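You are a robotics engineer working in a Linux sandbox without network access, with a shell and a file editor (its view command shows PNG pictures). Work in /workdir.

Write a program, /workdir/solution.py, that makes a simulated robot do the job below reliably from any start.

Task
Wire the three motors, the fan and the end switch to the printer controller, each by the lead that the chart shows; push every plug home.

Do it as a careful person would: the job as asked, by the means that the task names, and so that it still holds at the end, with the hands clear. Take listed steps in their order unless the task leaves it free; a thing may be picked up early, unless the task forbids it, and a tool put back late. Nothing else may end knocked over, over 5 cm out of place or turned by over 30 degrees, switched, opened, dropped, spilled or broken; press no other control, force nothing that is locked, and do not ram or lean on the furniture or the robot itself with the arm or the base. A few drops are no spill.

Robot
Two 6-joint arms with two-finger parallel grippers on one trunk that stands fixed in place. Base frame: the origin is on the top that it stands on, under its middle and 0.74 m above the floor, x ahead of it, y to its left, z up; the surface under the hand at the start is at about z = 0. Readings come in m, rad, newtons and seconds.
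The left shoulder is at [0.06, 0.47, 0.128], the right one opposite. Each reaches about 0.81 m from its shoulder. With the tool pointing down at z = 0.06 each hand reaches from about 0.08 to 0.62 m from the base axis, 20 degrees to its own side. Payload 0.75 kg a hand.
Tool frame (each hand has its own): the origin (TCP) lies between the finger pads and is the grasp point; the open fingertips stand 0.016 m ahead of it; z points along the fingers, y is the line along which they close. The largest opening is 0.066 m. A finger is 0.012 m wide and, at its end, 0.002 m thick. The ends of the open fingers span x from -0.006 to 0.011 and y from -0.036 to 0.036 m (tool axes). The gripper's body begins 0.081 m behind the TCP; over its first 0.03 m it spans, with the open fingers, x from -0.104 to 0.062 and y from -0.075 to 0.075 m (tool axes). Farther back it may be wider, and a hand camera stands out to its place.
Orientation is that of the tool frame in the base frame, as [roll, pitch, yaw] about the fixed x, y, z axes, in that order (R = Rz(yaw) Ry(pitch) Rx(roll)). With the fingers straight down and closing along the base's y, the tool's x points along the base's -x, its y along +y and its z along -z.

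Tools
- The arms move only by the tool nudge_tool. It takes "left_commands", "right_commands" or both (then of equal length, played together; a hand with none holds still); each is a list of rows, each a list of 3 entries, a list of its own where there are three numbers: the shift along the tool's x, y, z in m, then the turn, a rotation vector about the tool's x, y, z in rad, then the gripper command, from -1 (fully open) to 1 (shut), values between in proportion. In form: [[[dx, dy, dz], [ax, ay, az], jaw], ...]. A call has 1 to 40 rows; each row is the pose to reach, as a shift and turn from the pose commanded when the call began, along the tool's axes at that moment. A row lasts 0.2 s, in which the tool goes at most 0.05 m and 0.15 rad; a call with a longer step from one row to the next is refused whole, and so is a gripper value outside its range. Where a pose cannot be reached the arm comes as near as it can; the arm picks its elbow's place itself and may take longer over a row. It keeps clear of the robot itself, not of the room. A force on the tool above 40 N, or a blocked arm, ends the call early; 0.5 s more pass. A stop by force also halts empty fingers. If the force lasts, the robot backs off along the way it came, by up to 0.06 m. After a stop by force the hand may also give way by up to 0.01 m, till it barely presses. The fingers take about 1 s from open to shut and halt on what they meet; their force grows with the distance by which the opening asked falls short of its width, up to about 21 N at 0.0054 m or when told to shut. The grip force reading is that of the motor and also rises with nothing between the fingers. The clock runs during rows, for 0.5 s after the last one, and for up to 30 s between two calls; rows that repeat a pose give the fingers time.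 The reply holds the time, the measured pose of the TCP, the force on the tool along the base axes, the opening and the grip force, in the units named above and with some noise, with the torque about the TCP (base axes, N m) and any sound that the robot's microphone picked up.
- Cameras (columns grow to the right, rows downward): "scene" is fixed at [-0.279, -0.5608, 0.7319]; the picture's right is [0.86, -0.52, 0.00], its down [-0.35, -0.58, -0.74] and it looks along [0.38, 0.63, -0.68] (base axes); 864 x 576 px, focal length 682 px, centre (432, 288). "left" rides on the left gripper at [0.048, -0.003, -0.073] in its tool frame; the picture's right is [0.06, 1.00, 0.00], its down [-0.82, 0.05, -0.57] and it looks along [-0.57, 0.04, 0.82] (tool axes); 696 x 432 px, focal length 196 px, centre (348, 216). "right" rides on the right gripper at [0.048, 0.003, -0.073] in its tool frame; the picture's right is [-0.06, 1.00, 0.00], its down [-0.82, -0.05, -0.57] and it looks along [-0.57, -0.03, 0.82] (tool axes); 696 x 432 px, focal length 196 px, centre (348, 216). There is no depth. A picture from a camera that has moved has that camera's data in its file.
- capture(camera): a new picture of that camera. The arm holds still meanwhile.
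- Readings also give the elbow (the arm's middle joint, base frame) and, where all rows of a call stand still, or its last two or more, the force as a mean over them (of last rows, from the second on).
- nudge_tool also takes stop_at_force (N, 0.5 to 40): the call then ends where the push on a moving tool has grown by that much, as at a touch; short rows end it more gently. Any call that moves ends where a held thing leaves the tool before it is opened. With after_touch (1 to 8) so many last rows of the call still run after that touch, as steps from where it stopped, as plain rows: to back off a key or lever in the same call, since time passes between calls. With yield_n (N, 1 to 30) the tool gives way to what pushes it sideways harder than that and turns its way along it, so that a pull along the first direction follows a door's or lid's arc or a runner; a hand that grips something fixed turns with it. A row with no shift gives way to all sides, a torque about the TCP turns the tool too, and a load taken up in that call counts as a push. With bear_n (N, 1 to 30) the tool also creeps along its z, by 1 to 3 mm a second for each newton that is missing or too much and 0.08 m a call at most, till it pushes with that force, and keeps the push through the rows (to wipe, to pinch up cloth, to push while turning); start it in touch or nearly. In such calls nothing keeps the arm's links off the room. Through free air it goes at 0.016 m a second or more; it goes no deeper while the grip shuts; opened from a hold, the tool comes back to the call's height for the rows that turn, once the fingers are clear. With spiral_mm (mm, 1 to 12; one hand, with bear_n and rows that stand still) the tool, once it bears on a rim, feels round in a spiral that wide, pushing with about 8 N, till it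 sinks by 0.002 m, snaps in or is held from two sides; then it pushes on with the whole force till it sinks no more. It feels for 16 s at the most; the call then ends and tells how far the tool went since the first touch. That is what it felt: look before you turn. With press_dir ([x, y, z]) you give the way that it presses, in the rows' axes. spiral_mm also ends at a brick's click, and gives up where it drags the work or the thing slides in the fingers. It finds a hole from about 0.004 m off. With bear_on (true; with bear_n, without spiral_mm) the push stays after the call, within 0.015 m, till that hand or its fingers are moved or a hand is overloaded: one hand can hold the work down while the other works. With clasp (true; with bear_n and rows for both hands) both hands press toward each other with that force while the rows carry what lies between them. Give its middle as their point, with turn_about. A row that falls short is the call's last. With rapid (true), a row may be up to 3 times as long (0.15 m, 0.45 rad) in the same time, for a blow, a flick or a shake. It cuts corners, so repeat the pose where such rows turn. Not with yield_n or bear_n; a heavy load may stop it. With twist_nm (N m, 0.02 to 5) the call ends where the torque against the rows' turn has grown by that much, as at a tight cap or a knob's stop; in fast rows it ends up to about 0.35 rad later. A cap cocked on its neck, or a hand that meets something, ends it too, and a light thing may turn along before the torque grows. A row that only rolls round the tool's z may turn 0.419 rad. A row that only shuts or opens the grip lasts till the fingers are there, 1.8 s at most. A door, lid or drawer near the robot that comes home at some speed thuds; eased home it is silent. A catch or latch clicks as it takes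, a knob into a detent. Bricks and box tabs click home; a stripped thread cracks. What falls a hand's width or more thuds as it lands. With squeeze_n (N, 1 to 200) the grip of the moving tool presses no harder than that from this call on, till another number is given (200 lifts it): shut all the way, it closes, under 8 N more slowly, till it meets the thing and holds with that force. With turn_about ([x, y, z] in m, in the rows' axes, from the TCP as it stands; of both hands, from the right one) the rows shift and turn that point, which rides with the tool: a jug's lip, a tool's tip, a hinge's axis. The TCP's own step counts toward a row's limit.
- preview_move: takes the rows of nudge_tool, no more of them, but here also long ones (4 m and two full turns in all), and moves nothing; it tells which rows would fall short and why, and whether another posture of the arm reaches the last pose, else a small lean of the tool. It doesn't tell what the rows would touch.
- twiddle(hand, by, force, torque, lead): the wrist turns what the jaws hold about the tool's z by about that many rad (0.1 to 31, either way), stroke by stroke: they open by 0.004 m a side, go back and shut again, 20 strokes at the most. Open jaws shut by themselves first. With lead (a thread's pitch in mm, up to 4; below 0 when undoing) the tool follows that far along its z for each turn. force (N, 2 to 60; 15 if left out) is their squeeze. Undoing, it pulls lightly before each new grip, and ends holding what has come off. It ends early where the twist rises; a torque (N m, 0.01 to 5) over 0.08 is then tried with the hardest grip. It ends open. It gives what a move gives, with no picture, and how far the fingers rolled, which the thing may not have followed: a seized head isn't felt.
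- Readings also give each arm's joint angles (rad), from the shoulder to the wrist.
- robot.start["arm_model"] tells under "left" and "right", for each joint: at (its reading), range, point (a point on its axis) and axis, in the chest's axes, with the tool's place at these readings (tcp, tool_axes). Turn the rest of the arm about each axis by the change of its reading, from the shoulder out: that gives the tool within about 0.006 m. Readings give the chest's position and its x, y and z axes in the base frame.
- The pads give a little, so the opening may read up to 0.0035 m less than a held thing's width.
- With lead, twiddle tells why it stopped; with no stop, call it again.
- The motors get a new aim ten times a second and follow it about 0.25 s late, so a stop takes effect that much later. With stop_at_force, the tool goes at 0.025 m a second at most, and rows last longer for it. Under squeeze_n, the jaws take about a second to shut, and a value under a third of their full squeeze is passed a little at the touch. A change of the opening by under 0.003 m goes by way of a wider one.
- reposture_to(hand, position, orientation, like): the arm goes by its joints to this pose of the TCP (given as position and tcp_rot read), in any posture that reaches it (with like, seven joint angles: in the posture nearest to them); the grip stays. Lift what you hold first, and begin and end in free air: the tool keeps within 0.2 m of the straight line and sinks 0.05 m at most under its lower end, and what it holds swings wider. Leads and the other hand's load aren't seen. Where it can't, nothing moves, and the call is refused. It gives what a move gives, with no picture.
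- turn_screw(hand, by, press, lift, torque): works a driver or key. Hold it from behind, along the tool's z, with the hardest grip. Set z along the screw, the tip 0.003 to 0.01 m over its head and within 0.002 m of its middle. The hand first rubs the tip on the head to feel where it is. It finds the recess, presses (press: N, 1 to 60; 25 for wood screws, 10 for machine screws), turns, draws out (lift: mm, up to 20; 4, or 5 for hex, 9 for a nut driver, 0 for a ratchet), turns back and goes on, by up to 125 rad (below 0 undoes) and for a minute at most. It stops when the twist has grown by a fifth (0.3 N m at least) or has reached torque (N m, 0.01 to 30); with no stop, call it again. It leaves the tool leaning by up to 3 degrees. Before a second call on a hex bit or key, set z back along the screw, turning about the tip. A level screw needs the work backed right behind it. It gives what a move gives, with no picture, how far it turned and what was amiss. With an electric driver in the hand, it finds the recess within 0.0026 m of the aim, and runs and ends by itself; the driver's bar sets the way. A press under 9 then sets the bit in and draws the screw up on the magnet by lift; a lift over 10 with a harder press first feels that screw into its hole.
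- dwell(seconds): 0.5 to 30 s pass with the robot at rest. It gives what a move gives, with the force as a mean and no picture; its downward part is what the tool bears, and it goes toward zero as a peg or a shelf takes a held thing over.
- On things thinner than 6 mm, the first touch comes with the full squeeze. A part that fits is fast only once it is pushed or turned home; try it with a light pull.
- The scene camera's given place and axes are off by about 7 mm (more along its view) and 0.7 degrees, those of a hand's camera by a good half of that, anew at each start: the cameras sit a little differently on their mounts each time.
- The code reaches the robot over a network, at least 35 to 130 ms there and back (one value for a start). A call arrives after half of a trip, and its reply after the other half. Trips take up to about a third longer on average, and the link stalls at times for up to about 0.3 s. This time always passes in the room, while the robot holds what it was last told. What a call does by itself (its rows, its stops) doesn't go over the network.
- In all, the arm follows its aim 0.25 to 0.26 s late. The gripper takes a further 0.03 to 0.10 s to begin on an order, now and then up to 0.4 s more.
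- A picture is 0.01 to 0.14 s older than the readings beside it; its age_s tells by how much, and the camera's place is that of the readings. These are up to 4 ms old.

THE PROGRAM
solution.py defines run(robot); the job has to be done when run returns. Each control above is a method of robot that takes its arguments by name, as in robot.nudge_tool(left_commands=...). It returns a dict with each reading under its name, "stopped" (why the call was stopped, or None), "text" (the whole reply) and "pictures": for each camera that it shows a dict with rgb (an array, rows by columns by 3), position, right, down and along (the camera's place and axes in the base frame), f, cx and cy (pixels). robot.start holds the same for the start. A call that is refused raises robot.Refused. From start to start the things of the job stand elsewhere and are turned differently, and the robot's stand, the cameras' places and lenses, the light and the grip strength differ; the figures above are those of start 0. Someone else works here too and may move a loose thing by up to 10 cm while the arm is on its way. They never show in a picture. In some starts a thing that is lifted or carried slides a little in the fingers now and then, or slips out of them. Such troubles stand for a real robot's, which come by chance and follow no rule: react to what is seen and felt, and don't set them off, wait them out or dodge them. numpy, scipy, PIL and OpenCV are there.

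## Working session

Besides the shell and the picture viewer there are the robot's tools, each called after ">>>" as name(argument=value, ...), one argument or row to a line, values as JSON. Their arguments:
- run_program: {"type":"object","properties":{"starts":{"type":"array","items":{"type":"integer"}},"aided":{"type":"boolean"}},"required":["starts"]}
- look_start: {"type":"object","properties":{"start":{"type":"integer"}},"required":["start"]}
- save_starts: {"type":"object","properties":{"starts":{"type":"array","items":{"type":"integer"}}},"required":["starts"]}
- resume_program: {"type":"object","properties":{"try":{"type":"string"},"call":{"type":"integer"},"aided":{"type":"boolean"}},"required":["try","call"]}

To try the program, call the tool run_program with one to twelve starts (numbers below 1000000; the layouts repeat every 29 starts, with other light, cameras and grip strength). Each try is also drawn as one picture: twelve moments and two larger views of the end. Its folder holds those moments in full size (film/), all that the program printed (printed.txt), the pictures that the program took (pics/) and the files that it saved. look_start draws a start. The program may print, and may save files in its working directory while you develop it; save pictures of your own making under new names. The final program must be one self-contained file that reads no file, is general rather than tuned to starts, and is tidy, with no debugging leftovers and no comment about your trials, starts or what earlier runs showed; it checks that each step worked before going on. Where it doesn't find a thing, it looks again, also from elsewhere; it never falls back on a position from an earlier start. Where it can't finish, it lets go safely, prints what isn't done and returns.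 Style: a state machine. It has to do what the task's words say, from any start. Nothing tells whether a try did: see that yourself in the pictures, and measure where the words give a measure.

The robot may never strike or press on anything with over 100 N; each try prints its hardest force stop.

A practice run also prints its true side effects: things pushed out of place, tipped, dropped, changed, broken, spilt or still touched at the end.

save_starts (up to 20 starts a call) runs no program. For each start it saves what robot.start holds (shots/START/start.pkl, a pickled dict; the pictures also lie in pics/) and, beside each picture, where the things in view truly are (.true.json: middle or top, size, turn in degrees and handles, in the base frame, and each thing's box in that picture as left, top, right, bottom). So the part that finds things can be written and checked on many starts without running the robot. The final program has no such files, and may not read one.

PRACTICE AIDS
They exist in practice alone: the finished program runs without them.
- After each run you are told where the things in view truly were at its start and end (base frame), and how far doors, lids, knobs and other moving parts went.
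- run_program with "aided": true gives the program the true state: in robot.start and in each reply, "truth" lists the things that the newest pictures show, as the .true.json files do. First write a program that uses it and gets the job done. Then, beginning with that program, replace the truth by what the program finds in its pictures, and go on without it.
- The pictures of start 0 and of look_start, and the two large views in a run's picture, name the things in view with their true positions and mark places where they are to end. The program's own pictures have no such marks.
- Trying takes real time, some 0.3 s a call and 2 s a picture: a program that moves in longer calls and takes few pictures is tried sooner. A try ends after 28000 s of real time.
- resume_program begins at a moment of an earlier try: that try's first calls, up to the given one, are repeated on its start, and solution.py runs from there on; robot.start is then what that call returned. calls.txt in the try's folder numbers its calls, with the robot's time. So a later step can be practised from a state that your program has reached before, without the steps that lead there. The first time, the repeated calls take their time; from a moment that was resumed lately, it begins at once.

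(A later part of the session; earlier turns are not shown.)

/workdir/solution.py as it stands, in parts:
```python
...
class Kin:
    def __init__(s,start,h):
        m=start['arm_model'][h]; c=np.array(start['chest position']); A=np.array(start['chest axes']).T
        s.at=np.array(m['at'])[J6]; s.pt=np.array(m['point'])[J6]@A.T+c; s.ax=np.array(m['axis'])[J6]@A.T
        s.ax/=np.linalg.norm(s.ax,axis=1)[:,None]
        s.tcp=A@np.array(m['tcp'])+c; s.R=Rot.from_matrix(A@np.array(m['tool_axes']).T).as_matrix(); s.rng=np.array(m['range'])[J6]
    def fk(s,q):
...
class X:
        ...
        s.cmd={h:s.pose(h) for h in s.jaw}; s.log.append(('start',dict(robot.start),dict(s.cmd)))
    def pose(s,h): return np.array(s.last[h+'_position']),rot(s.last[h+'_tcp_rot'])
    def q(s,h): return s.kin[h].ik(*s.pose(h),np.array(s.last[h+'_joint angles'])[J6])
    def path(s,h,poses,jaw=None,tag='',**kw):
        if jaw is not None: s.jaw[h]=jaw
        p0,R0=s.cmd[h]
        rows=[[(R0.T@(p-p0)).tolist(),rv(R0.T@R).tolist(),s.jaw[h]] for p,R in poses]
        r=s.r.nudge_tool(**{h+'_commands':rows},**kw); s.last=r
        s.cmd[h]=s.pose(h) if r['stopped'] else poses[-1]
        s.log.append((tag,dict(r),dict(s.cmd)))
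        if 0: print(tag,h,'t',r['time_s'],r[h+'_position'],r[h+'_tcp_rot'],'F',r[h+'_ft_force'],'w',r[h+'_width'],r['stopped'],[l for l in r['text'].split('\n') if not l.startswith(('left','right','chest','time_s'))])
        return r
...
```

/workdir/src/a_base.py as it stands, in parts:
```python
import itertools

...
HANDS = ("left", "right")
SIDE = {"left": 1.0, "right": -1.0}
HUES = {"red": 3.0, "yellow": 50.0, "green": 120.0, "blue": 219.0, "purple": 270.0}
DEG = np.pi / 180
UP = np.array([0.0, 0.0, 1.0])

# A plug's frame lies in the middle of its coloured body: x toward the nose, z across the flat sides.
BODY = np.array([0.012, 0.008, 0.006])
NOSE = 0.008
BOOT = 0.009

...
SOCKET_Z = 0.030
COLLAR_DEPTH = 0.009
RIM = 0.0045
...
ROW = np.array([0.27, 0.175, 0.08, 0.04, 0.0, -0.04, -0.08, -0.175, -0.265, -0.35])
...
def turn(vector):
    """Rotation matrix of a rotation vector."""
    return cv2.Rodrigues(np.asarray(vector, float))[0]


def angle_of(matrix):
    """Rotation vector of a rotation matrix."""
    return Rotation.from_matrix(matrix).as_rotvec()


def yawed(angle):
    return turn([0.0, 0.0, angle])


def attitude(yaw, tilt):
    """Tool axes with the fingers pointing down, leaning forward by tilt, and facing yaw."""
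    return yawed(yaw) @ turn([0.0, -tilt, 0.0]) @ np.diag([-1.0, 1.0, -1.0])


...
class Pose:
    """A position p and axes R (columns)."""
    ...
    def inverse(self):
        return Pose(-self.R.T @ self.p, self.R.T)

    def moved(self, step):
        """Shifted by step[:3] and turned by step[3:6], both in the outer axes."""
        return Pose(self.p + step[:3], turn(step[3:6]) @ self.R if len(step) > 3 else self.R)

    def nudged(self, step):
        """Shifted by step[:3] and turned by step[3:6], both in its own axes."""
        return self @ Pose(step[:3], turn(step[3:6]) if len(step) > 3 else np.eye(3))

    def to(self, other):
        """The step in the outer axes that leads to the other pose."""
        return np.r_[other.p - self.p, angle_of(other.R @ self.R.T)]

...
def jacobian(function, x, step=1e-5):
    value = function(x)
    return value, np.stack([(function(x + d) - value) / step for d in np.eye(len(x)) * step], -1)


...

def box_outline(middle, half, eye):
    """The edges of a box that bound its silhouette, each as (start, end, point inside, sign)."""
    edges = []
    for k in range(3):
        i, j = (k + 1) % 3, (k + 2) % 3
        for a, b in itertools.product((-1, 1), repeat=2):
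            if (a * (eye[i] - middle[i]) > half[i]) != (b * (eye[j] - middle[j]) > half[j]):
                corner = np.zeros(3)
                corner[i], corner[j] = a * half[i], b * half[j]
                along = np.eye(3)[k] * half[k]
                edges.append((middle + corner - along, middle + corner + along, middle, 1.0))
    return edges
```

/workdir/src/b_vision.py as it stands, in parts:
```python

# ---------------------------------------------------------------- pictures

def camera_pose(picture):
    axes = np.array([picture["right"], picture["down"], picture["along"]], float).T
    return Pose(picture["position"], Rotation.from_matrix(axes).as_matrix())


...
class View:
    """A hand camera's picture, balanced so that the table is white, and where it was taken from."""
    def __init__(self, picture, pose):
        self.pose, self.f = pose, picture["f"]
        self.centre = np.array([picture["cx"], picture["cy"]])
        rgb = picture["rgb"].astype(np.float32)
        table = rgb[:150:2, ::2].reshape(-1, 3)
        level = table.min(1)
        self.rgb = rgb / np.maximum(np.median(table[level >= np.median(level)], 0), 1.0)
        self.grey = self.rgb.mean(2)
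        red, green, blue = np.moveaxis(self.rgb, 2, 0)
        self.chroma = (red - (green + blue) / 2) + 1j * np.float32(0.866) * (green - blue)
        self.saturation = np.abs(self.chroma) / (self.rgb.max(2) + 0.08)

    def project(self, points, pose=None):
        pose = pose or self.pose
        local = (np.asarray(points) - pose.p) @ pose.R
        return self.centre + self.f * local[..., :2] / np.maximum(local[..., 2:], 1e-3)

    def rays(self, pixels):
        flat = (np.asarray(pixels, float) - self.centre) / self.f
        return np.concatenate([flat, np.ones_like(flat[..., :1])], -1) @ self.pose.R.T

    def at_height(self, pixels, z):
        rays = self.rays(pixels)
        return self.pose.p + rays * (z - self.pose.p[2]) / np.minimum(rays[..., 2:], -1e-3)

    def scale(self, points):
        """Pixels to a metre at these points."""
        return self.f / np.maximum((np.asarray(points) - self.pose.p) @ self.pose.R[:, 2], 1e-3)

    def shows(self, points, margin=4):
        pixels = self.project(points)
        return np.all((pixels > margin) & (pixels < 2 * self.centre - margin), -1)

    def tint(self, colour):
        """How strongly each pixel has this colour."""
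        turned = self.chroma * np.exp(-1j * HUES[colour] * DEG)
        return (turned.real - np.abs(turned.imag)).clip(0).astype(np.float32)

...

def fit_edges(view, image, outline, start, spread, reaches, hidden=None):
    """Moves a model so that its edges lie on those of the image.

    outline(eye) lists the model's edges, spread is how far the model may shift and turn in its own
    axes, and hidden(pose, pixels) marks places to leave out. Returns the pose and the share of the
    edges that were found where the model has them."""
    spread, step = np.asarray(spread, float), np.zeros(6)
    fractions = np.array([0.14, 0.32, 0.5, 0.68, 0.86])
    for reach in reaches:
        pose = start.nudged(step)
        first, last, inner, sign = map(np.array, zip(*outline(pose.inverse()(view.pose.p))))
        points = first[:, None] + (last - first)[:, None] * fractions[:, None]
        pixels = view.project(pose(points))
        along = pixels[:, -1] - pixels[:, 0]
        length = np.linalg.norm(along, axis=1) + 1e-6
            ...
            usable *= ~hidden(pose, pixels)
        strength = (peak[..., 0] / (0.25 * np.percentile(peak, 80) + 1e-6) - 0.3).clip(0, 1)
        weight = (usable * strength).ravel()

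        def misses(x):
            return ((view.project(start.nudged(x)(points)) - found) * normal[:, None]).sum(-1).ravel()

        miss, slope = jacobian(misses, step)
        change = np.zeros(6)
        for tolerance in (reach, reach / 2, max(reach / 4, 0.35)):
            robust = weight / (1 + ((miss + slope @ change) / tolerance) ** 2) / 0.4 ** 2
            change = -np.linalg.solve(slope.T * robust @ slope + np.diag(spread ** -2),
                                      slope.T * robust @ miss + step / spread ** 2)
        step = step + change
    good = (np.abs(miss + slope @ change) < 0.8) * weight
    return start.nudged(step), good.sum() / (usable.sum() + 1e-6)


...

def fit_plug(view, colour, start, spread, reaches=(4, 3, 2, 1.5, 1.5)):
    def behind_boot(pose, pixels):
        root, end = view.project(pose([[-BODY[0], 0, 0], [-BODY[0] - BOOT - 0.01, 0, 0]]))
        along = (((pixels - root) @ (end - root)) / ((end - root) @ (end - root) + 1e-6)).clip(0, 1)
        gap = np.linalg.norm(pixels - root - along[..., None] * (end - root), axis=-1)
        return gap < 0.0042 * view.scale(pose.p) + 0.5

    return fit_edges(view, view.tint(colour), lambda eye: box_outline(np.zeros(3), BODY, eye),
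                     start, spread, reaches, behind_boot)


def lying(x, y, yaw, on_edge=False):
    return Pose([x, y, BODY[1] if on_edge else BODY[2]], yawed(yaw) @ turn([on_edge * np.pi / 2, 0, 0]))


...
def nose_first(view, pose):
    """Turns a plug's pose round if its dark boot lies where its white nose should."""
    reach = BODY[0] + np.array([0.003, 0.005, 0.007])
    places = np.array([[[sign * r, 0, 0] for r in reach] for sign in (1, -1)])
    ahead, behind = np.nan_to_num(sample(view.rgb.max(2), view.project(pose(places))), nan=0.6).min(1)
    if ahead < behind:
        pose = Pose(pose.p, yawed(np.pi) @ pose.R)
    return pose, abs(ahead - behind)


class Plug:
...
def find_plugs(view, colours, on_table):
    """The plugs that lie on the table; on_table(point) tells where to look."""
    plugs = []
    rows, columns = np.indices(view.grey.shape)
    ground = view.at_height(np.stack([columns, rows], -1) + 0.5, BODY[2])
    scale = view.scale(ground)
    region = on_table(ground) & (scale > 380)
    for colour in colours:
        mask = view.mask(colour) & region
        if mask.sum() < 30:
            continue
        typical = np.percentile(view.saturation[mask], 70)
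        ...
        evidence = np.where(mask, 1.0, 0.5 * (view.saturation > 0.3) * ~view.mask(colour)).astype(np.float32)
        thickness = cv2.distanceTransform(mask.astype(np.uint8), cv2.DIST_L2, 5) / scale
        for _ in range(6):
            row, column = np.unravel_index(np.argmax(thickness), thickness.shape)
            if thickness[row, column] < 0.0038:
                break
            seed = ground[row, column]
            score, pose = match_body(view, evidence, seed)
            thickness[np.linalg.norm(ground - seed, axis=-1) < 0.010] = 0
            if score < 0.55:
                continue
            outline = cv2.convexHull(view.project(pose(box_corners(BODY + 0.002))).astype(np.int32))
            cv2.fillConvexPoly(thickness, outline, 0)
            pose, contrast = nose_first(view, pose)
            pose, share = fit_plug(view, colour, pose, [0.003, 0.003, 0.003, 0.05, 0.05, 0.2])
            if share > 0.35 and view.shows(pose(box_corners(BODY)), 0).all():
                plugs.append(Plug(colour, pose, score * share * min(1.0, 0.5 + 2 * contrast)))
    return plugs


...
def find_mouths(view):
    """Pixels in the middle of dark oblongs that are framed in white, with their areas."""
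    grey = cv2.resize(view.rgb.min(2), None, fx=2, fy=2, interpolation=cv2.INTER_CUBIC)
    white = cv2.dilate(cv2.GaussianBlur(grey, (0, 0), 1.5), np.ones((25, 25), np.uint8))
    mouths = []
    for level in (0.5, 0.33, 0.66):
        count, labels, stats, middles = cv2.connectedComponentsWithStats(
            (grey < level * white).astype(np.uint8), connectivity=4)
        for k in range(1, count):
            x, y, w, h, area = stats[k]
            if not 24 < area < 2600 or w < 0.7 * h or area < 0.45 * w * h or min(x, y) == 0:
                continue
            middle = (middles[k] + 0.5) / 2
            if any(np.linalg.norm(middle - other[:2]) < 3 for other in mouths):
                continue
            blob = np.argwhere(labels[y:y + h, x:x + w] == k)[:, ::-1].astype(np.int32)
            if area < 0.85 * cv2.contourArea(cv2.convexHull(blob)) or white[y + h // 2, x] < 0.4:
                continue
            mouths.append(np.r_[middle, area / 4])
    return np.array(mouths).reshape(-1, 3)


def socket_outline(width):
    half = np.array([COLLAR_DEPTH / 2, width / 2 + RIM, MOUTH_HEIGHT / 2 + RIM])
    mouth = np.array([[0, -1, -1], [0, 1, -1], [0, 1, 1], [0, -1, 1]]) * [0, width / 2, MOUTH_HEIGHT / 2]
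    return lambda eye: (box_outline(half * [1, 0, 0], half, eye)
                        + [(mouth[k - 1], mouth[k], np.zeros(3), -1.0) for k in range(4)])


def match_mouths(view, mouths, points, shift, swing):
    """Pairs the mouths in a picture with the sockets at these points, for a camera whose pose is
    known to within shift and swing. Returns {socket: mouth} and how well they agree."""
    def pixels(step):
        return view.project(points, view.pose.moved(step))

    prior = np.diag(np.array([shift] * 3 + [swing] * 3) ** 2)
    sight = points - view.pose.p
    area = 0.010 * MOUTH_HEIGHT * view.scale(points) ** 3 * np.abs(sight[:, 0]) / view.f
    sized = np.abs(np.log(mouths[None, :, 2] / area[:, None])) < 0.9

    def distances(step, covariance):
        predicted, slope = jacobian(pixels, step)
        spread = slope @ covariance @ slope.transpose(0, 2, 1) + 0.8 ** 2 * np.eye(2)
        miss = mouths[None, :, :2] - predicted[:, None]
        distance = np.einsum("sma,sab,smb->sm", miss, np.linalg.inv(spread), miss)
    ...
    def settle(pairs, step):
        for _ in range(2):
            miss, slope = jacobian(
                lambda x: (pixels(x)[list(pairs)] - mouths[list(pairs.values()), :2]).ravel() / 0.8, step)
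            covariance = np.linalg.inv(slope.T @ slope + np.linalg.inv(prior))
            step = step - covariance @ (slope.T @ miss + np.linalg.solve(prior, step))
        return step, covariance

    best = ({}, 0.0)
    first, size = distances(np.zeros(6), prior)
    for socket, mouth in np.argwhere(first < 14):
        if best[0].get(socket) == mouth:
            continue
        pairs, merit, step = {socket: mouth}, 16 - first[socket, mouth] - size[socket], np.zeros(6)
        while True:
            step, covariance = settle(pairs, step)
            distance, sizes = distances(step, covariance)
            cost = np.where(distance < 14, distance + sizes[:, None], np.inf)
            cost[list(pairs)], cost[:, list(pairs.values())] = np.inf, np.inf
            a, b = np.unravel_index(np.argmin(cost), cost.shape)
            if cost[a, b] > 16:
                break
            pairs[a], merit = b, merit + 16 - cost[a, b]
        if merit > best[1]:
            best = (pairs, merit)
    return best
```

```bash
cd /workdir; python3 - <<'E'
import re
a=open('src/a_base.py').read()
a=a.replace('''BODY = np.array([0.012, 0.008, 0.006])
''','''BODY = np.array([0.012, 0.008, 0.006])
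FILLET = 0.0013
''')
a=re.sub(r'COLLAR_DEPTH.*?MOUTH_WIDTH = [^\n]*\n','''COLLAR = np.array([0.0032, 0.011, 0.0079])
MOUTH_HEIGHT = 0.0061
MOUTH_WIDTH = {"X": 0.0135, "Y": 0.0135, "Z": 0.0135, "STOP": 0.011, "FAN": 0.0085}
''',a,flags=re.S)
a=a[:a.index('def box_outline')]+'''def box_outline(middle, half, eye, fillet=0.0):
    """The edges that bound a rounded box's silhouette, each as (start, end, point inside, sign)."""
    edges, half = [], half - fillet
    for k in range(3):
        i, j = (k + 1) % 3, (k + 2) % 3
        for a, b in itertools.product((-1, 1), repeat=2):
            if (a * (eye[i] - middle[i]) > half[i] + fillet) != (b * (eye[j] - middle[j]) > half[j] + fillet):
                corner, outward = np.zeros(3), np.zeros(3)
                corner[i], corner[j] = a * half[i], b * half[j]
                sight = middle + corner - eye
                outward[i], outward[j] = sight[j], -sight[i]
                outward *= np.sign(a * outward[i] + b * outward[j]) / np.linalg.norm(outward)
                corner += middle + fillet * outward
                along = np.eye(3)[k] * half[k]
                edges.append((corner - along, corner + along, middle, 1.0))
    return edges
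'''
open('src/a_base.py','w').write(a)
b=open('src/b_vision.py').read()
b=b.replace('''def fit_edges(view, image, outline, start, spread, reaches, hidden=None):''','''Fit = collections.namedtuple("Fit", "pose share swell")


def fit_edges(view, image, outline, start, spread, reaches, hidden=None, swell=(0.0, 0.15)):''')
b=b.replace('''    axes, and hidden(pose, pixels) marks places to leave out. Returns the pose and the share of the
    edges that were found where the model has them."""
    spread, step = np.asarray(spread, float), np.zeros(6)''','''    axes, and hidden(pose, pixels) marks places to leave out. swell is the expected value and the
    spread of the pixels by which blur moves the edges outward. The fit's share tells how much of
    the outline was found where the model has it."""
    spread, step = np.r_[spread, swell[1]], np.zeros(7)''')
b=b.replace('''            return ((view.project(start.nudged(x)(points)) - found) * normal[:, None]).sum(-1).ravel()''','''            gap = view.project(start.nudged(x)(points)) - found
            return (gap * normal[:, None]).sum(-1).ravel() + swell[0] + x[6]''')
b=b.replace("change = np.zeros(6)","change = np.zeros(7)")
b=b.replace("return start.nudged(step), good.sum() / (usable.sum() + 1e-6)","return Fit(start.nudged(step), good.sum() / (usable.sum() + 1e-6), swell[0] + step[6])")
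b=b.replace("def fit_plug(view, colour, start, spread, reaches=(4, 3, 2, 1.5, 1.5)):","def fit_plug(view, colour, start, spread, reaches=(4, 3, 2, 1.5), swell=(-0.1, 0.2)):")
b=b.replace("box_outline(np.zeros(3), BODY, eye),\n                     start, spread, reaches, behind_boot)","box_outline(np.zeros(3), BODY, eye, FILLET),\n                     start, spread, reaches, behind_boot, swell)")
b=b.replace("pose, share = fit_plug(view, colour, pose, [0.003, 0.003, 0.003, 0.05, 0.05, 0.2])","pose, share, _ = fit_plug(view, colour, pose, [0.003, 0.0015, 0.0015, 0.05, 0.05, 0.2] if abs(pose.R[2, 2]) > 0.5\n                                      else [0.003, 0.0015, 0.0015, 0.05, 0.2, 0.05])")
b=b.replace('''    half = np.array([COLLAR_DEPTH / 2, width / 2 + RIM, MOUTH_HEIGHT / 2 + RIM])
''','').replace("box_outline(half * [1, 0, 0], half, eye)","box_outline(COLLAR * [1, 0, 0], COLLAR, eye)")
b=b.replace('''def match_mouths(view, mouths, points, shift, swing):
    """Pairs the mouths in a picture with the sockets at these points, for a camera whose pose is
    known to within shift and swing. Returns {socket: mouth} and how well they agree."""''','''def match_mouths(view, mouths, points, prior):
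    """Pairs the mouths in a picture with the sockets at these points, for a camera whose pose has
    the covariance prior. Returns {socket: mouth} and the camera's pose that fits them."""''')
b=b.replace("    prior = np.diag(np.array([shift] * 3 + [swing] * 3) ** 2)\n","")
b=b.replace("    best = ({}, 0.0)\n    first","    best = ({}, view.pose, 0.0)\n    first")
b=b.replace('''        if merit > best[1]:
            best = (pairs, merit)
    return best''','''        if merit > best[2]:
            best = (pairs, view.pose.moved(step), merit)
    return best[:2]''')
b=b.replace('''        self.chroma = (red - (green + blue) / 2) + 1j * np.float32(0.866) * (green - blue)
        self.saturation = np.abs(self.chroma) / (self.rgb.max(2) + 0.08)
''','''        self.chroma = np.dstack([red - (green + blue) / 2, np.float32(0.866) * (green - blue)])
        self.brightest = np.maximum(np.maximum(red, green), blue)
        self.whiteness = np.minimum(np.minimum(red, green), blue)
        self.saturation = cv2.magnitude(self.chroma[..., 0], self.chroma[..., 1]) / (self.brightest + 0.08)
''').replace("        self.grey = self.rgb.mean(2)\n","")
b=b[:b.index("    def tint(self")]+'''    def tint(self, colour, strictness=1.0):
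        """How strongly each pixel has this colour."""
        cos, sin = np.cos(HUES[colour] * DEG), np.sin(HUES[colour] * DEG)
        turned = cv2.transform(self.chroma, np.array([[cos, sin], [-sin, cos]]))
        return (turned[..., 0] - np.float32(strictness) * np.abs(turned[..., 1])).clip(0)

    def mask(self, colour):
        return (self.tint(colour, 2.25) > 0) & (self.saturation > 0.2)


'''+b[b.index("Fit = collections"):]
b=b.replace("view.rgb.max(2)","view.brightest").replace("view.rgb.min(2)","view.whiteness").replace("view.grey.shape","view.whiteness.shape")
b=b.replace("thickness[np.linalg.norm(ground - seed, axis=-1) < 0.010] = 0","cv2.circle(thickness, (int(column), int(row)), int(0.008 * scale[row, column]), 0, -1)")
open('src/b_vision.py','w').write(b)
a=open('src/a_base.py').read().replace("import itertools","import collections\nimport itertools"); open('src/a_base.py','w').write(a)
E
cat > src/c_arm.py <<'E'


# ---------------------------------------------------------------- arms

class Unreachable(Exception):
    pass


class Arm:
    """One arm, moved in true coordinates: it makes up for the joints' zero errors and friction."""

    JOINTS = [0, 1, 3, 4, 5, 6]

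    def __init__(self, robot, hand):
        self.robot, self.hand = robot, hand
        start, model = robot.start, robot.start["arm_model"][hand]
        chest = Pose(start["chest position"], Rotation.from_matrix(np.array(start["chest axes"]).T).as_matrix())
        self.zero = np.array(model["at"])[self.JOINTS]
        self.limits = np.array(model["range"])[self.JOINTS]
        self.pivots = chest(np.array(model["point"])[self.JOINTS])
        axes = np.array(model["axis"])[self.JOINTS] @ chest.R.T
        self.axes = axes / np.linalg.norm(axes, axis=1, keepdims=True)
        self.tool = chest @ Pose(model["tcp"], Rotation.from_matrix(np.array(model["tool_axes"]).T).as_matrix())
        self.mount = self.tool.inverse() @ camera_pose(start["pictures"][hand])
        self.errors = np.zeros(12)
        self.opening = OPEN
        self.read(start)
        self.aim = self.joints.copy()
        self.heading = np.zeros(6)
        # For each joint: by how much its aim is off, and by how much it trails that aim.
        self.lag = np.stack([np.zeros(6), [0.003, 0.012, 0.006, 0.003, 0.004, 0.005]], 1)
        self.lag_doubt = np.tile(np.diag([0.004, 0.003]) ** 2, (6, 1, 1))

    def read(self, reply):
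        self.reply = reply
        self.width = reply[self.hand + "_width"]
        self.force = np.array(reply[self.hand + "_ft_force"])
        read = Pose(reply[self.hand + "_position"],
                    Rotation.from_euler("xyz", reply[self.hand + "_tcp_rot"]).as_matrix())
        self.joints = self.solve(read, np.array(reply[self.hand + "_joint angles"])[self.JOINTS])[0]

    def forward(self, joints):
        """The tool's pose and its Jacobian."""
        R, shift, pivots, axes = np.eye(3), np.zeros(3), [], []
        for pivot, axis, angle in zip(self.pivots, self.axes, joints - self.zero):
            pivots.append(R @ pivot + shift)
            axes.append(R @ axis)
            R = R @ turn(axis * angle)
            shift = pivots[-1] - R @ pivot
        pose = Pose(shift, R) @ self.tool
        return pose, np.vstack([np.cross(axes, pose.p - np.array(pivots)).T, np.array(axes).T])

    def solve(self, goal, joints):
        """The joint angles near these that give the pose, and whether they do."""
        for _ in range(25):
            pose, slope = self.forward(joints)
            miss = pose.to(goal)
            if np.abs(miss).max() < 2e-6:
                return joints, True
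            step = np.linalg.solve(slope.T @ slope + 1e-6 * np.eye(6), slope.T @ miss)
            joints = joints + step * min(1.0, 0.35 / np.abs(step).max())
        return joints, False

    def joints_for(self, pose, near, margin=0.02):
        """The joint readings at which the tool truly has this pose, or None."""
        joints, solved = self.solve(pose, near + self.errors[:6])
        joints = joints - self.errors[:6]
        inside = np.all((joints > self.limits[:, 0] + margin) & (joints < self.limits[:, 1] - margin))
        return joints if solved and inside else None

    @property
    def pose(self):
        return self.forward(self.joints + self.errors[:6])[0]

    def camera(self, joints, errors):
        """The camera's true pose, and how it changes with each of the errors."""
        tool, slope = self.forward(joints + errors[:6])
        camera = tool.nudged(errors[6:]) @ self.mount
        slope = np.hstack([slope, np.kron(np.eye(2), tool.R)])
        slope[:3] += np.cross(slope[3:].T, camera.p - tool.p).T
        return camera, slope

    def look(self):
        picture = self.robot.capture(camera=self.hand)["pictures"][self.hand]
        joints = self.solve(camera_pose(picture) @ self.mount.inverse(), self.joints)[0]
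        view = View(picture, self.camera(joints, self.errors)[0])
        view.joints, view.tool = joints, self.forward(joints + self.errors[:6])[0]
        return view

    def send(self, aims, **options):
        """Plays these joint aims, one to a row. Returns whether all were played."""
        jaw = 1.0 - 2.0 * self.opening / OPEN
        poses = [self.forward(self.aim)[0]]
        for aim in aims:
            step = poses[-1].to(self.forward(aim)[0])
            parts = int(max(np.linalg.norm(step[:3]) / 0.048, np.linalg.norm(step[3:]) / 0.14)) + 1
            poses += [poses[-1].moved(step * (k + 1) / parts) for k in range(parts)]
        for first in range(0, len(poses) - 1, 40):
            steps = [poses[first].inverse() @ pose for pose in poses[first + 1:first + 41]]
            rows = [[step.p.tolist(), angle_of(step.R).tolist(), jaw] for step in steps]
            self.read(self.robot.nudge_tool(**{self.hand + "_commands": rows}, **options))
            if self.reply["stopped"]:
                self.aim, self.heading = self.joints.copy(), np.zeros(6)
                self.lag[:, 0], self.lag_doubt[:, 0, 0] = 0.0, 0.004 ** 2
                return False
        self.aim = aims[-1]
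        return True

    def route(self, goals, pace):
        """The joint angles along straight lines through these poses, a row apart."""
        pose, path = self.pose, [self.joints]
        for goal in goals:
            step = pose.to(goal)
            parts = int(max(np.linalg.norm(step[:3]) / pace, np.linalg.norm(step[3:]) / 0.11)) + 1
            for k in range(parts):
                joints = self.joints_for(pose.moved(step * (k + 1) / parts), path[-1], 0.0)
                if joints is None or np.abs(joints - path[-1]).max() > 0.7:
                    raise Unreachable(f"the {self.hand} hand can't get to {np.round(goal.p, 3)}")
                path.append(joints)
            pose = goal
        return path

    def move(self, *goals, pace=0.03, opening=None, hold=1, free=True, **options):
        """Moves through these poses, leading each joint by its friction. Returns whether it got through."""
        if opening is not None:
            self.opening = opening
        path, aims, before = self.route(goals, pace), [], self.joints
        for last, joints in zip(path, path[1:]):
            self.heading = (self.heading + (joints - last) / 0.0008).clip(-1, 1)
            aims.append(joints + self.lag[:, 0] + self.heading * self.lag[:, 1])
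        if not self.send(aims + aims[-1:] * hold, **options):
            return False
        if free:
            self.learn_lag(np.abs(self.joints - before))
        return True

    def learn_lag(self, travel):
        for k in range(6):
            doubt = self.lag_doubt[k]
            doubt += np.diag([0.0008 + 0.006 * min(travel.max(), 0.6), 0.0003]) ** 2
            if abs(self.heading[k]) == 1:
                row = np.array([1.0, self.heading[k]])
                gain = doubt @ row / (row @ doubt @ row + 0.0013 ** 2)
                self.lag[k] += gain * np.clip(self.aim[k] - self.joints[k] - row @ self.lag[k], -0.012, 0.012)
                doubt -= np.outer(gain, row @ doubt)
        self.lag[:, 1] = self.lag[:, 1].clip(0.0005, 0.025)

    def grip(self, opening, rows=3):
        self.opening = opening
        return self.send([self.aim] * rows)


# ---------------------------------------------------------------- calibration

class Survey:
    """Finds the row of sockets and both arms' errors together, from all sightings of sockets."""

    ARM_SPREAD = [0.02, 0.01, 0.01, 0.045, 0.03, 0.045] + [0.006] * 3 + [0.006] * 3

    def __init__(self, arms):
        self.arms, self.sightings = arms, []
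        self.spread = np.array(self.ARM_SPREAD * 2 + [0.03, 0.2, 0.06])
        self.guess, self.state = np.zeros(27), np.zeros(27)
        self.covariance = np.diag(self.spread ** 2)

    @property
    def row(self):
        return Pose([*self.state[24:26], SOCKET_Z], yawed(self.state[26]))

    def socket(self, index):
        return self.row.nudged([0.0, ROW[index], 0.0])

    @property
    def mouths(self):
        return self.row(ROW[:, None] * [0.0, 1.0, 0.0])

    def camera(self, hand, joints):
        """The camera's pose, and how it moves against the row with each unknown."""
        first = 12 * HANDS.index(hand)
        camera, own = self.arms[hand].camera(joints, self.state[first:first + 12])
        slope = np.zeros((6, 27))
        slope[:, first:first + 12] = own
        slope[:2, 24:26] = -np.eye(2)
        slope[:, 26] = -np.r_[np.cross(UP, camera.p - self.row.p), UP]
        return camera, slope

    def doubt(self, hand, joints):
        slope = self.camera(hand, joints)[1]
        return slope @ self.covariance @ slope.T

    def sight(self, hand, view, at_least=1):
        """Takes in the empty sockets that a picture shows. Returns {socket: its width}."""
        mouths = find_mouths(view)
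        if len(mouths) < at_least:
            return {}
        if not self.sightings:
            places = view.at_height(mouths[:, :2], SOCKET_Z)
            near = np.linalg.norm(places - view.pose.p, axis=1) < 0.45
            if near.sum() < at_least:
                return {}
            self.guess[24:26] = self.state[24:26] = np.median(places[near, :2], 0)
        prior = self.doubt(hand, view.joints) + np.diag([0.0006] * 3 + [0.004] * 3) ** 2
        pairs, view.pose = match_mouths(view, mouths, self.mouths, prior)
        found = {}
        for index, mouth in pairs.items():
            start = self.socket(index)
            start.p = view.pose.p + view.rays(mouths[mouth, :2]) * view.f / view.scale(start.p)
            fit, width = max(((fit_socket(view, start, width), width) for width in set(MOUTH_WIDTH.values())),
                             key=lambda trial: trial[0].share)
            if fit.share > 0.6:
                found[index] = (view.project(fit.pose.p), width)
        if len(found) >= at_least:
            self.add(hand, view, {index: pixel for index, (pixel, _) in found.items()})
        else:
            found = {}
        view.pose = self.camera(hand, view.joints)[0]
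        return {index: width for index, (_, width) in found.items()}

    def add(self, hand, view, pixels):
        self.sightings.append((hand, view.joints, list(pixels), np.array(list(pixels.values()))))
        for tolerance in (8.0, 2.0, 0.6, 0.6) if len(self.sightings) < 14 else (0.6, 0.6):
            normal = np.diag(self.spread ** -2)
            gradient = normal @ (self.state - self.guess)
            for hand, joints, indices, seen in self.sightings:
                camera, slope = self.camera(hand, joints)
                points = self.mouths[indices]
                miss, change = jacobian(lambda x: (view.project(points, camera.moved(x)) - seen).ravel(), np.zeros(6))
                change = change @ slope
                weight = 1 / (1 + (miss / tolerance) ** 2) / 0.25 ** 2
                normal += change.T * weight @ change
                gradient += change.T * weight @ miss
            self.covariance = np.linalg.inv(normal)
            self.state -= self.covariance @ gradient
        for k, hand in enumerate(HANDS):
            self.arms[hand].errors = self.state[12 * k:12 * k + 12].copy()
E
python3 - <<'E'
a=open('/workdir/src/a_base.py').read().replace("UP = np.array([0.0, 0.0, 1.0])\n","UP = np.array([0.0, 0.0, 1.0])\nOPEN = 0.066\n"); open('/workdir/src/a_base.py','w').write(a)
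b=open('/workdir/src/b_vision.py').read()
b=b.replace("def match_mouths(",'''def fit_socket(view, start, width, spread=0.0008, hidden=None):
    return fit_edges(view, view.whiteness, socket_outline(width), start, [spread] * 3 + [0.004] * 3,
                     (2, 1.5, 1.5), hidden, (0.0, 0.3))


def match_mouths(''')
open('/workdir/src/b_vision.py','w').write(b)
E
cat > dev.py <<'E'


# ---- practice harness
import pickle as _pk, time as _tm, traceback as _tb, builtins as _bi
_LOG = []; _TXT = open('notes.txt', 'w'); _ROB = []
def print(*a):
    _bi.print('[%d %.0fs]' % (len(_LOG), _ROB[0].t if _ROB else 0), *a, file=_TXT, flush=True)
np.set_printoptions(linewidth=200, suppress=True, precision=4)
class _Rec:
    def __init__(s, r):
        s._r = r; s.start = r.start; s.Refused = r.Refused; s.t = 0; s._put('start', {}, r.start); _ROB.append(s)
    def _put(s, name, kw, rep):
        rep = dict(rep); s.t = rep.get('time_s', s.t); s.truth = rep.get('truth') or getattr(s, 'truth', None)
        rep['pictures'] = {c: dict(p, rgb=cv2.imencode('.png', p['rgb'])[1].tobytes()) for c, p in rep.get('pictures', {}).items()}
        extra = [l for l in rep.get('text', '').split('\n') if not l.startswith(('left', 'right', 'chest', 'time_s', 'taken'))]
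        st = [getattr(a, 'errors').copy() for a in _ARMS]
        _LOG.append((name, kw, rep, st))
        if extra and name != 'preview_move': print('   <<', name, extra)
    def __getattr__(s, name):
        def call(**kw):
            rep = getattr(s._r, name)(**kw); s._put(name, kw, rep); return rep
        return call
_ARMS = []
_init = Arm.__init__
def _init2(self, *a):
    _init(self, *a); _ARMS.append(self)
Arm.__init__ = _init2
_run = run
def run(robot):
    t = _tm.process_time()
    try:
        _run(_Rec(robot))
    except Exception:
        print(_tb.format_exc()); _bi.print('CRASH')
    print('cpu', _tm.process_time() - t)
    _pk.dump(_LOG, open('log.pkl', 'wb'))
E
cat > exp1.py <<'E'
def calibrate(arms,survey):
    for h in HANDS: arms[h].move(Pose([.22,SIDE[h]*.36,.2],attitude(0,0)))
    for h in HANDS:
        a=arms[h]; s=SIDE[h]
        for k,(x,y,z,yaw,t) in enumerate(((.22,.13,.12,-12,45),(.25,0,.09,40,45),(.24,-.01,.15,20,30),(.16,.1,.08,-40,0),(.25,.24,.1,25,20))):
            a.move(Pose([x,s*y,z],attitude(s*yaw*DEG,t*DEG))); v=a.look()
            f=survey.sight(h,v,6 if not survey.sightings else 2)
            print(h,k,{int(i):w for i,w in sorted(f.items())},survey.state[24:],np.sqrt(np.diag(survey.doubt(h,v.joints)))*1e3)
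        print(a.errors[:6]/DEG,a.errors[6:9]*1e3,a.errors[9:]/DEG, 'lag',a.lag.T*1e3)
        a.move(Pose([.22,s*.36,.2],attitude(0,0)))
def run(robot):
    arms={h:Arm(robot,h) for h in HANDS}; survey=Survey(arms); calibrate(arms,survey)
    for h,col,socks in (('left','blue',(1,4)),('right','yellow',(8,6))):
      a=arms[h]
      for n,si in enumerate(socks):
        T=[t for t in _LOG[0][2]['truth'] if t['name']==col+' plug']
        t=T[n%len(T)]; P=lying(*t['centre'][:2],(t['yaw']+90)*DEG)
        def grasp(P): 
            R=attitude(P.yaw,20*DEG); return Pose([*P.p[:2],0.0165],R).moved(-.005*yawed(P.yaw)[:,0])
        G=grasp(P); a.move(Pose([*a.pose.p[:2],.1],a.pose.R),G.moved(UP*.08),G.moved(UP*.045),opening=.03)
        v=a.look(); pl=find_plugs(v,[col],lambda g:g[...,0]<.33-.05*(np.abs(g[...,1]-survey.row.p[1]+.04)<.36))
        p=min(pl,key=lambda p:np.linalg.norm(p.pose.p-P.p)); print('plug',p.pose.p,p.pose.yaw/DEG,p.score,[(t['centre'],t['yaw']+90) for t in robot.truth if t['name']==col+' plug'])
        G=grasp(p.pose)
        for dz in (.016,.004,0):
            a.move(G.moved(UP*dz),pace=.015); print(' err',a.pose.to(G.moved(UP*dz))*1e3,a.force)
        a.grip(0,2); v=a.look(); print('width',a.width)
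        st=lying(*p.pose.p[:2],p.pose.yaw); f=fit_plug(v,col,st,[.003,.003,.0002,.02,.005,.1],swell=(-.1,.5)); held=v.tool.inverse()@f.pose; sw=f.swell
        print('held',held.p*1e3,angle_of(attitude(0,20*DEG)@held.R)/DEG,f.share,f.swell)
        S=survey.socket(si)
        def at(gap): return S.nudged([-BODY[0]-NOSE-gap,0,0])@held.inverse()
        a.move(a.pose.moved(UP*.055),at(.05).moved(UP*.035),at(.04),at(.018)); print(' err',a.pose.to(at(.018))*1e3)
        v=a.look(); f=fit_plug(v,col,v.tool@held,[.001,.0005,.001,.01,.04,.02],swell=(sw,.03)); held=v.tool.inverse()@f.pose
        print('held',held.p*1e3,angle_of(attitude(0,20*DEG)@held.R)/DEG,f.share,f.swell)
        f=fit_socket(v,S,.0135 if col=='blue' else .0085); print('socket',S.to(f.pose)*1e3,f.share,f.swell); S=f.pose
        for gap in (.012,.008,.005,.002):
            a.move(at(gap),hold=0); print(' err',gap,a.pose.to(at(gap))*1e3,a.force,(a.aim-a.joints)*1e3)
        a.look()
        for gap in (-.002,-.005,-.008,-.012,-.016,-.022,-.028,-.034):
            a.move(at(gap),free=False,hold=1); print(' push',gap,S.to(a.pose@held.nudged([BODY[0]+NOSE,0,0]))*1e3,a.force,(a.aim-a.joints)*1e3)
        v=a.look(); print([(t['centre'],t['yaw']+90,t['tilt']) for t in robot.truth if t['name']==col+' plug'],S.p)
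        a.move(a.pose,free=False); a.grip(.028); a.move(a.pose.moved([-.01,0,.02]),a.pose.moved([-.01,0,.06])); a.look();print([(t['centre'],t['yaw']+90,t['tilt']) for t in robot.truth if t['name']==col+' plug'],S.p)
      a.move(Pose([.22,SIDE[h]*.36,.2],attitude(0,0)))
E
cat src/[a-c]_*.py exp1.py dev.py > solution.py; python3 -c "import solution"
```

```text
(no output)
```

>>> run_program(
  starts=[0,1,9],
  aided=true,
)

```text
start 0: the program ran to its end; ended at 166 s after 134 calls; force stops 0; side effects: none; picture: runs/006_start0/film.png
truly, at the start (base frame, m): red lead middle [0.066, -0.079, 0.003]; red plug middle [0.176, -0.022, 0.006], turned -81.0 degrees; red plug middle [0.188, -0.101, 0.006], turned -81.0 degrees; blue lead middle [0.076, 0.287, 0.003]; blue plug middle [0.177, 0.358, 0.006], turned -73.0 degrees; blue plug middle [0.201, 0.281, 0.006], turned -74.0 degrees; green lead middle [0.081, 0.214, 0.003]; green plug middle [0.195, 0.218, 0.006], turned -110.0 degrees; green plug middle [0.194, 0.152, 0.006], turned -104.0 degrees; yellow lead middle [0.011, -0.24, 0.003]; yellow plug middle [0.135, -0.242, 0.006], turned -110.0 degrees; yellow plug middle [0.107, -0.317, 0.006], turned -110.0 degrees; purple lead middle [0.116, -0.01, 0.003]; purple plug middle [0.208, 0.069, 0.006], turned -69.0 degrees; purple plug middle [0.236, -0.006, 0.006], turned -69.0 degrees; wiring chart middle [0.508, -0.033, 0.133], turned -96.0 degrees
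truly, at the end (base frame, m): red lead middle [0.066, -0.079, 0.003]; red plug middle [0.176, -0.022, 0.006], turned -81.0 degrees; red plug middle [0.188, -0.101, 0.006], turned -82.0 degrees; blue lead middle [0.076, 0.287, 0.003]; blue plug middle [0.177, 0.358, 0.006], turned -73.0 degrees; blue plug middle [0.201, 0.281, 0.006], turned -74.0 degrees; green lead middle [0.081, 0.214, 0.003]; green plug middle [0.195, 0.218, 0.006], turned -110.0 degrees; green plug middle [0.194, 0.152, 0.006], turned -104.0 degrees; yellow lead middle [0.186, -0.169, 0.01]; yellow plug middle [0.273, -0.264, 0.028], turned -92.0 degrees; yellow plug middle [0.272, -0.08, 0.026], turned -88.0 degrees; purple lead middle [0.116, -0.01, 0.003]; purple plug middle [0.208, 0.069, 0.006], turned -69.0 degrees; purple plug middle [0.236, -0.006, 0.006], turned -69.0 degrees; wiring chart middle [0.508, -0.033, 0.133], turned -96.0 degrees

start 1: the program ran to its end; ended at 156 s after 134 calls; force stops 2, the hardest at 40 N; side effects: none; picture: runs/006_start1/film.png
truly, at the start (base frame, m): red lead middle [0.051, -0.06, 0.003]; red plug middle [0.173, -0.082, 0.006], turned -119.0 degrees; red plug middle [0.135, -0.152, 0.006], turned -119.0 degrees; blue lead middle [0.127, 0.376, 0.003]; blue plug middle [0.249, 0.357, 0.006], turned -118.0 degrees; blue plug middle [0.212, 0.286, 0.006], turned -118.0 degrees; green lead middle [0.059, 0.198, 0.004]; green plug middle [0.154, 0.277, 0.006], turned -70.0 degrees; green plug middle [0.18, 0.211, 0.006], turned -64.0 degrees; yellow lead middle [0.064, -0.238, 0.003]; yellow plug middle [0.182, -0.203, 0.006], turned -92.0 degrees; yellow plug middle [0.179, -0.283, 0.006], turned -92.0 degrees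; purple lead middle [0.082, 0.14, 0.003]; purple plug middle [0.204, 0.119, 0.006], turned -114.0 degrees; purple plug middle [0.166, 0.049, 0.006], turned -118.0 degrees; wiring chart middle [0.512, 0.097, 0.133], turned -92.0 degrees
truly, at the end (base frame, m): red lead middle [0.051, -0.06, 0.003]; red plug middle [0.173, -0.082, 0.006], turned -119.0 degrees; red plug middle [0.135, -0.152, 0.006], turned -120.0 degrees; blue lead middle [0.157, 0.057, 0.012]; blue plug middle [0.206, 0.168, 0.007], turned 158.0 degrees; blue plug middle [0.267, 0.038, 0.006], turned 76.0 degrees; green lead middle [0.061, 0.193, 0.004]; green plug middle [0.16, 0.259, 0.006], turned -71.0 degrees; green plug middle [0.18, 0.211, 0.006], turned -64.0 degrees; yellow lead middle [0.159, -0.18, 0.007]; yellow plug middle [0.275, -0.215, 0.028], turned -91.0 degrees; yellow plug middle [0.217, -0.076, 0.006], turned -29.0 degrees; purple lead middle [0.082, 0.139, 0.003]; purple plug middle [0.204, 0.119, 0.006], turned -114.0 degrees; purple plug middle [0.166, 0.049, 0.006], turned -118.0 degrees; wiring chart middle [0.512, 0.097, 0.133], turned -92.0 degrees

start 9: the program ran to its end; ended at 204 s after 133 calls; force stops 1, the hardest at 43 N; side effects: none; picture: runs/006_start9/film.png
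truly, at the start (base frame, m): red lead middle [0.022, -0.015, 0.003]; red plug middle [0.143, 0.013, 0.006], turned -97.0 degrees; red plug middle [0.133, -0.076, 0.006], turned -100.0 degrees; blue lead middle [0.125, 0.273, 0.003]; blue plug middle [0.238, 0.324, 0.006], turned -85.0 degrees; blue plug middle [0.246, 0.244, 0.006], turned -85.0 degrees; green lead middle [0.101, 0.1, 0.003]; green plug middle [0.191, 0.185, 0.006], turned -65.0 degrees; green plug middle [0.224, 0.112, 0.006], turned -65.0 degrees; yellow lead middle [0.01, -0.313, 0.003]; yellow plug middle [0.121, -0.257, 0.006], turned -82.0 degrees; yellow plug middle [0.132, -0.336, 0.006], turned -82.0 degrees; purple lead middle [0.136, -0.083, 0.003]; purple plug middle [0.249, -0.03, 0.006], turned -84.0 degrees; purple plug middle [0.257, -0.11, 0.006], turned -85.0 degrees; wiring chart middle [0.52, -0.025, 0.133], turned -87.0 degrees
truly, at the end (base frame, m): red lead middle [0.022, -0.015, 0.004]; red plug middle [0.144, 0.012, 0.006], turned -95.0 degrees; red plug middle [0.133, -0.076, 0.006], turned -100.0 degrees; blue lead middle [0.155, -0.006, 0.008]; blue plug middle [0.189, 0.11, 0.01], turned 169.0 degrees; blue plug middle [0.266, -0.007, 0.006], turned 82.0 degrees; green lead middle [0.101, 0.099, 0.003]; green plug middle [0.191, 0.185, 0.006], turned -65.0 degrees; green plug middle [0.224, 0.112, 0.006], turned -64.0 degrees; yellow lead middle [0.124, -0.249, 0.007]; yellow plug middle [0.276, -0.265, 0.028], turned -90.0 degrees; yellow plug middle [0.149, -0.361, 0.006], turned -131.0 degrees; purple lead middle [0.136, -0.083, 0.003]; purple plug middle [0.249, -0.03, 0.006], turned -84.0 degrees; purple plug middle [0.257, -0.11, 0.006], turned -85.0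 degrees
CRASH
```

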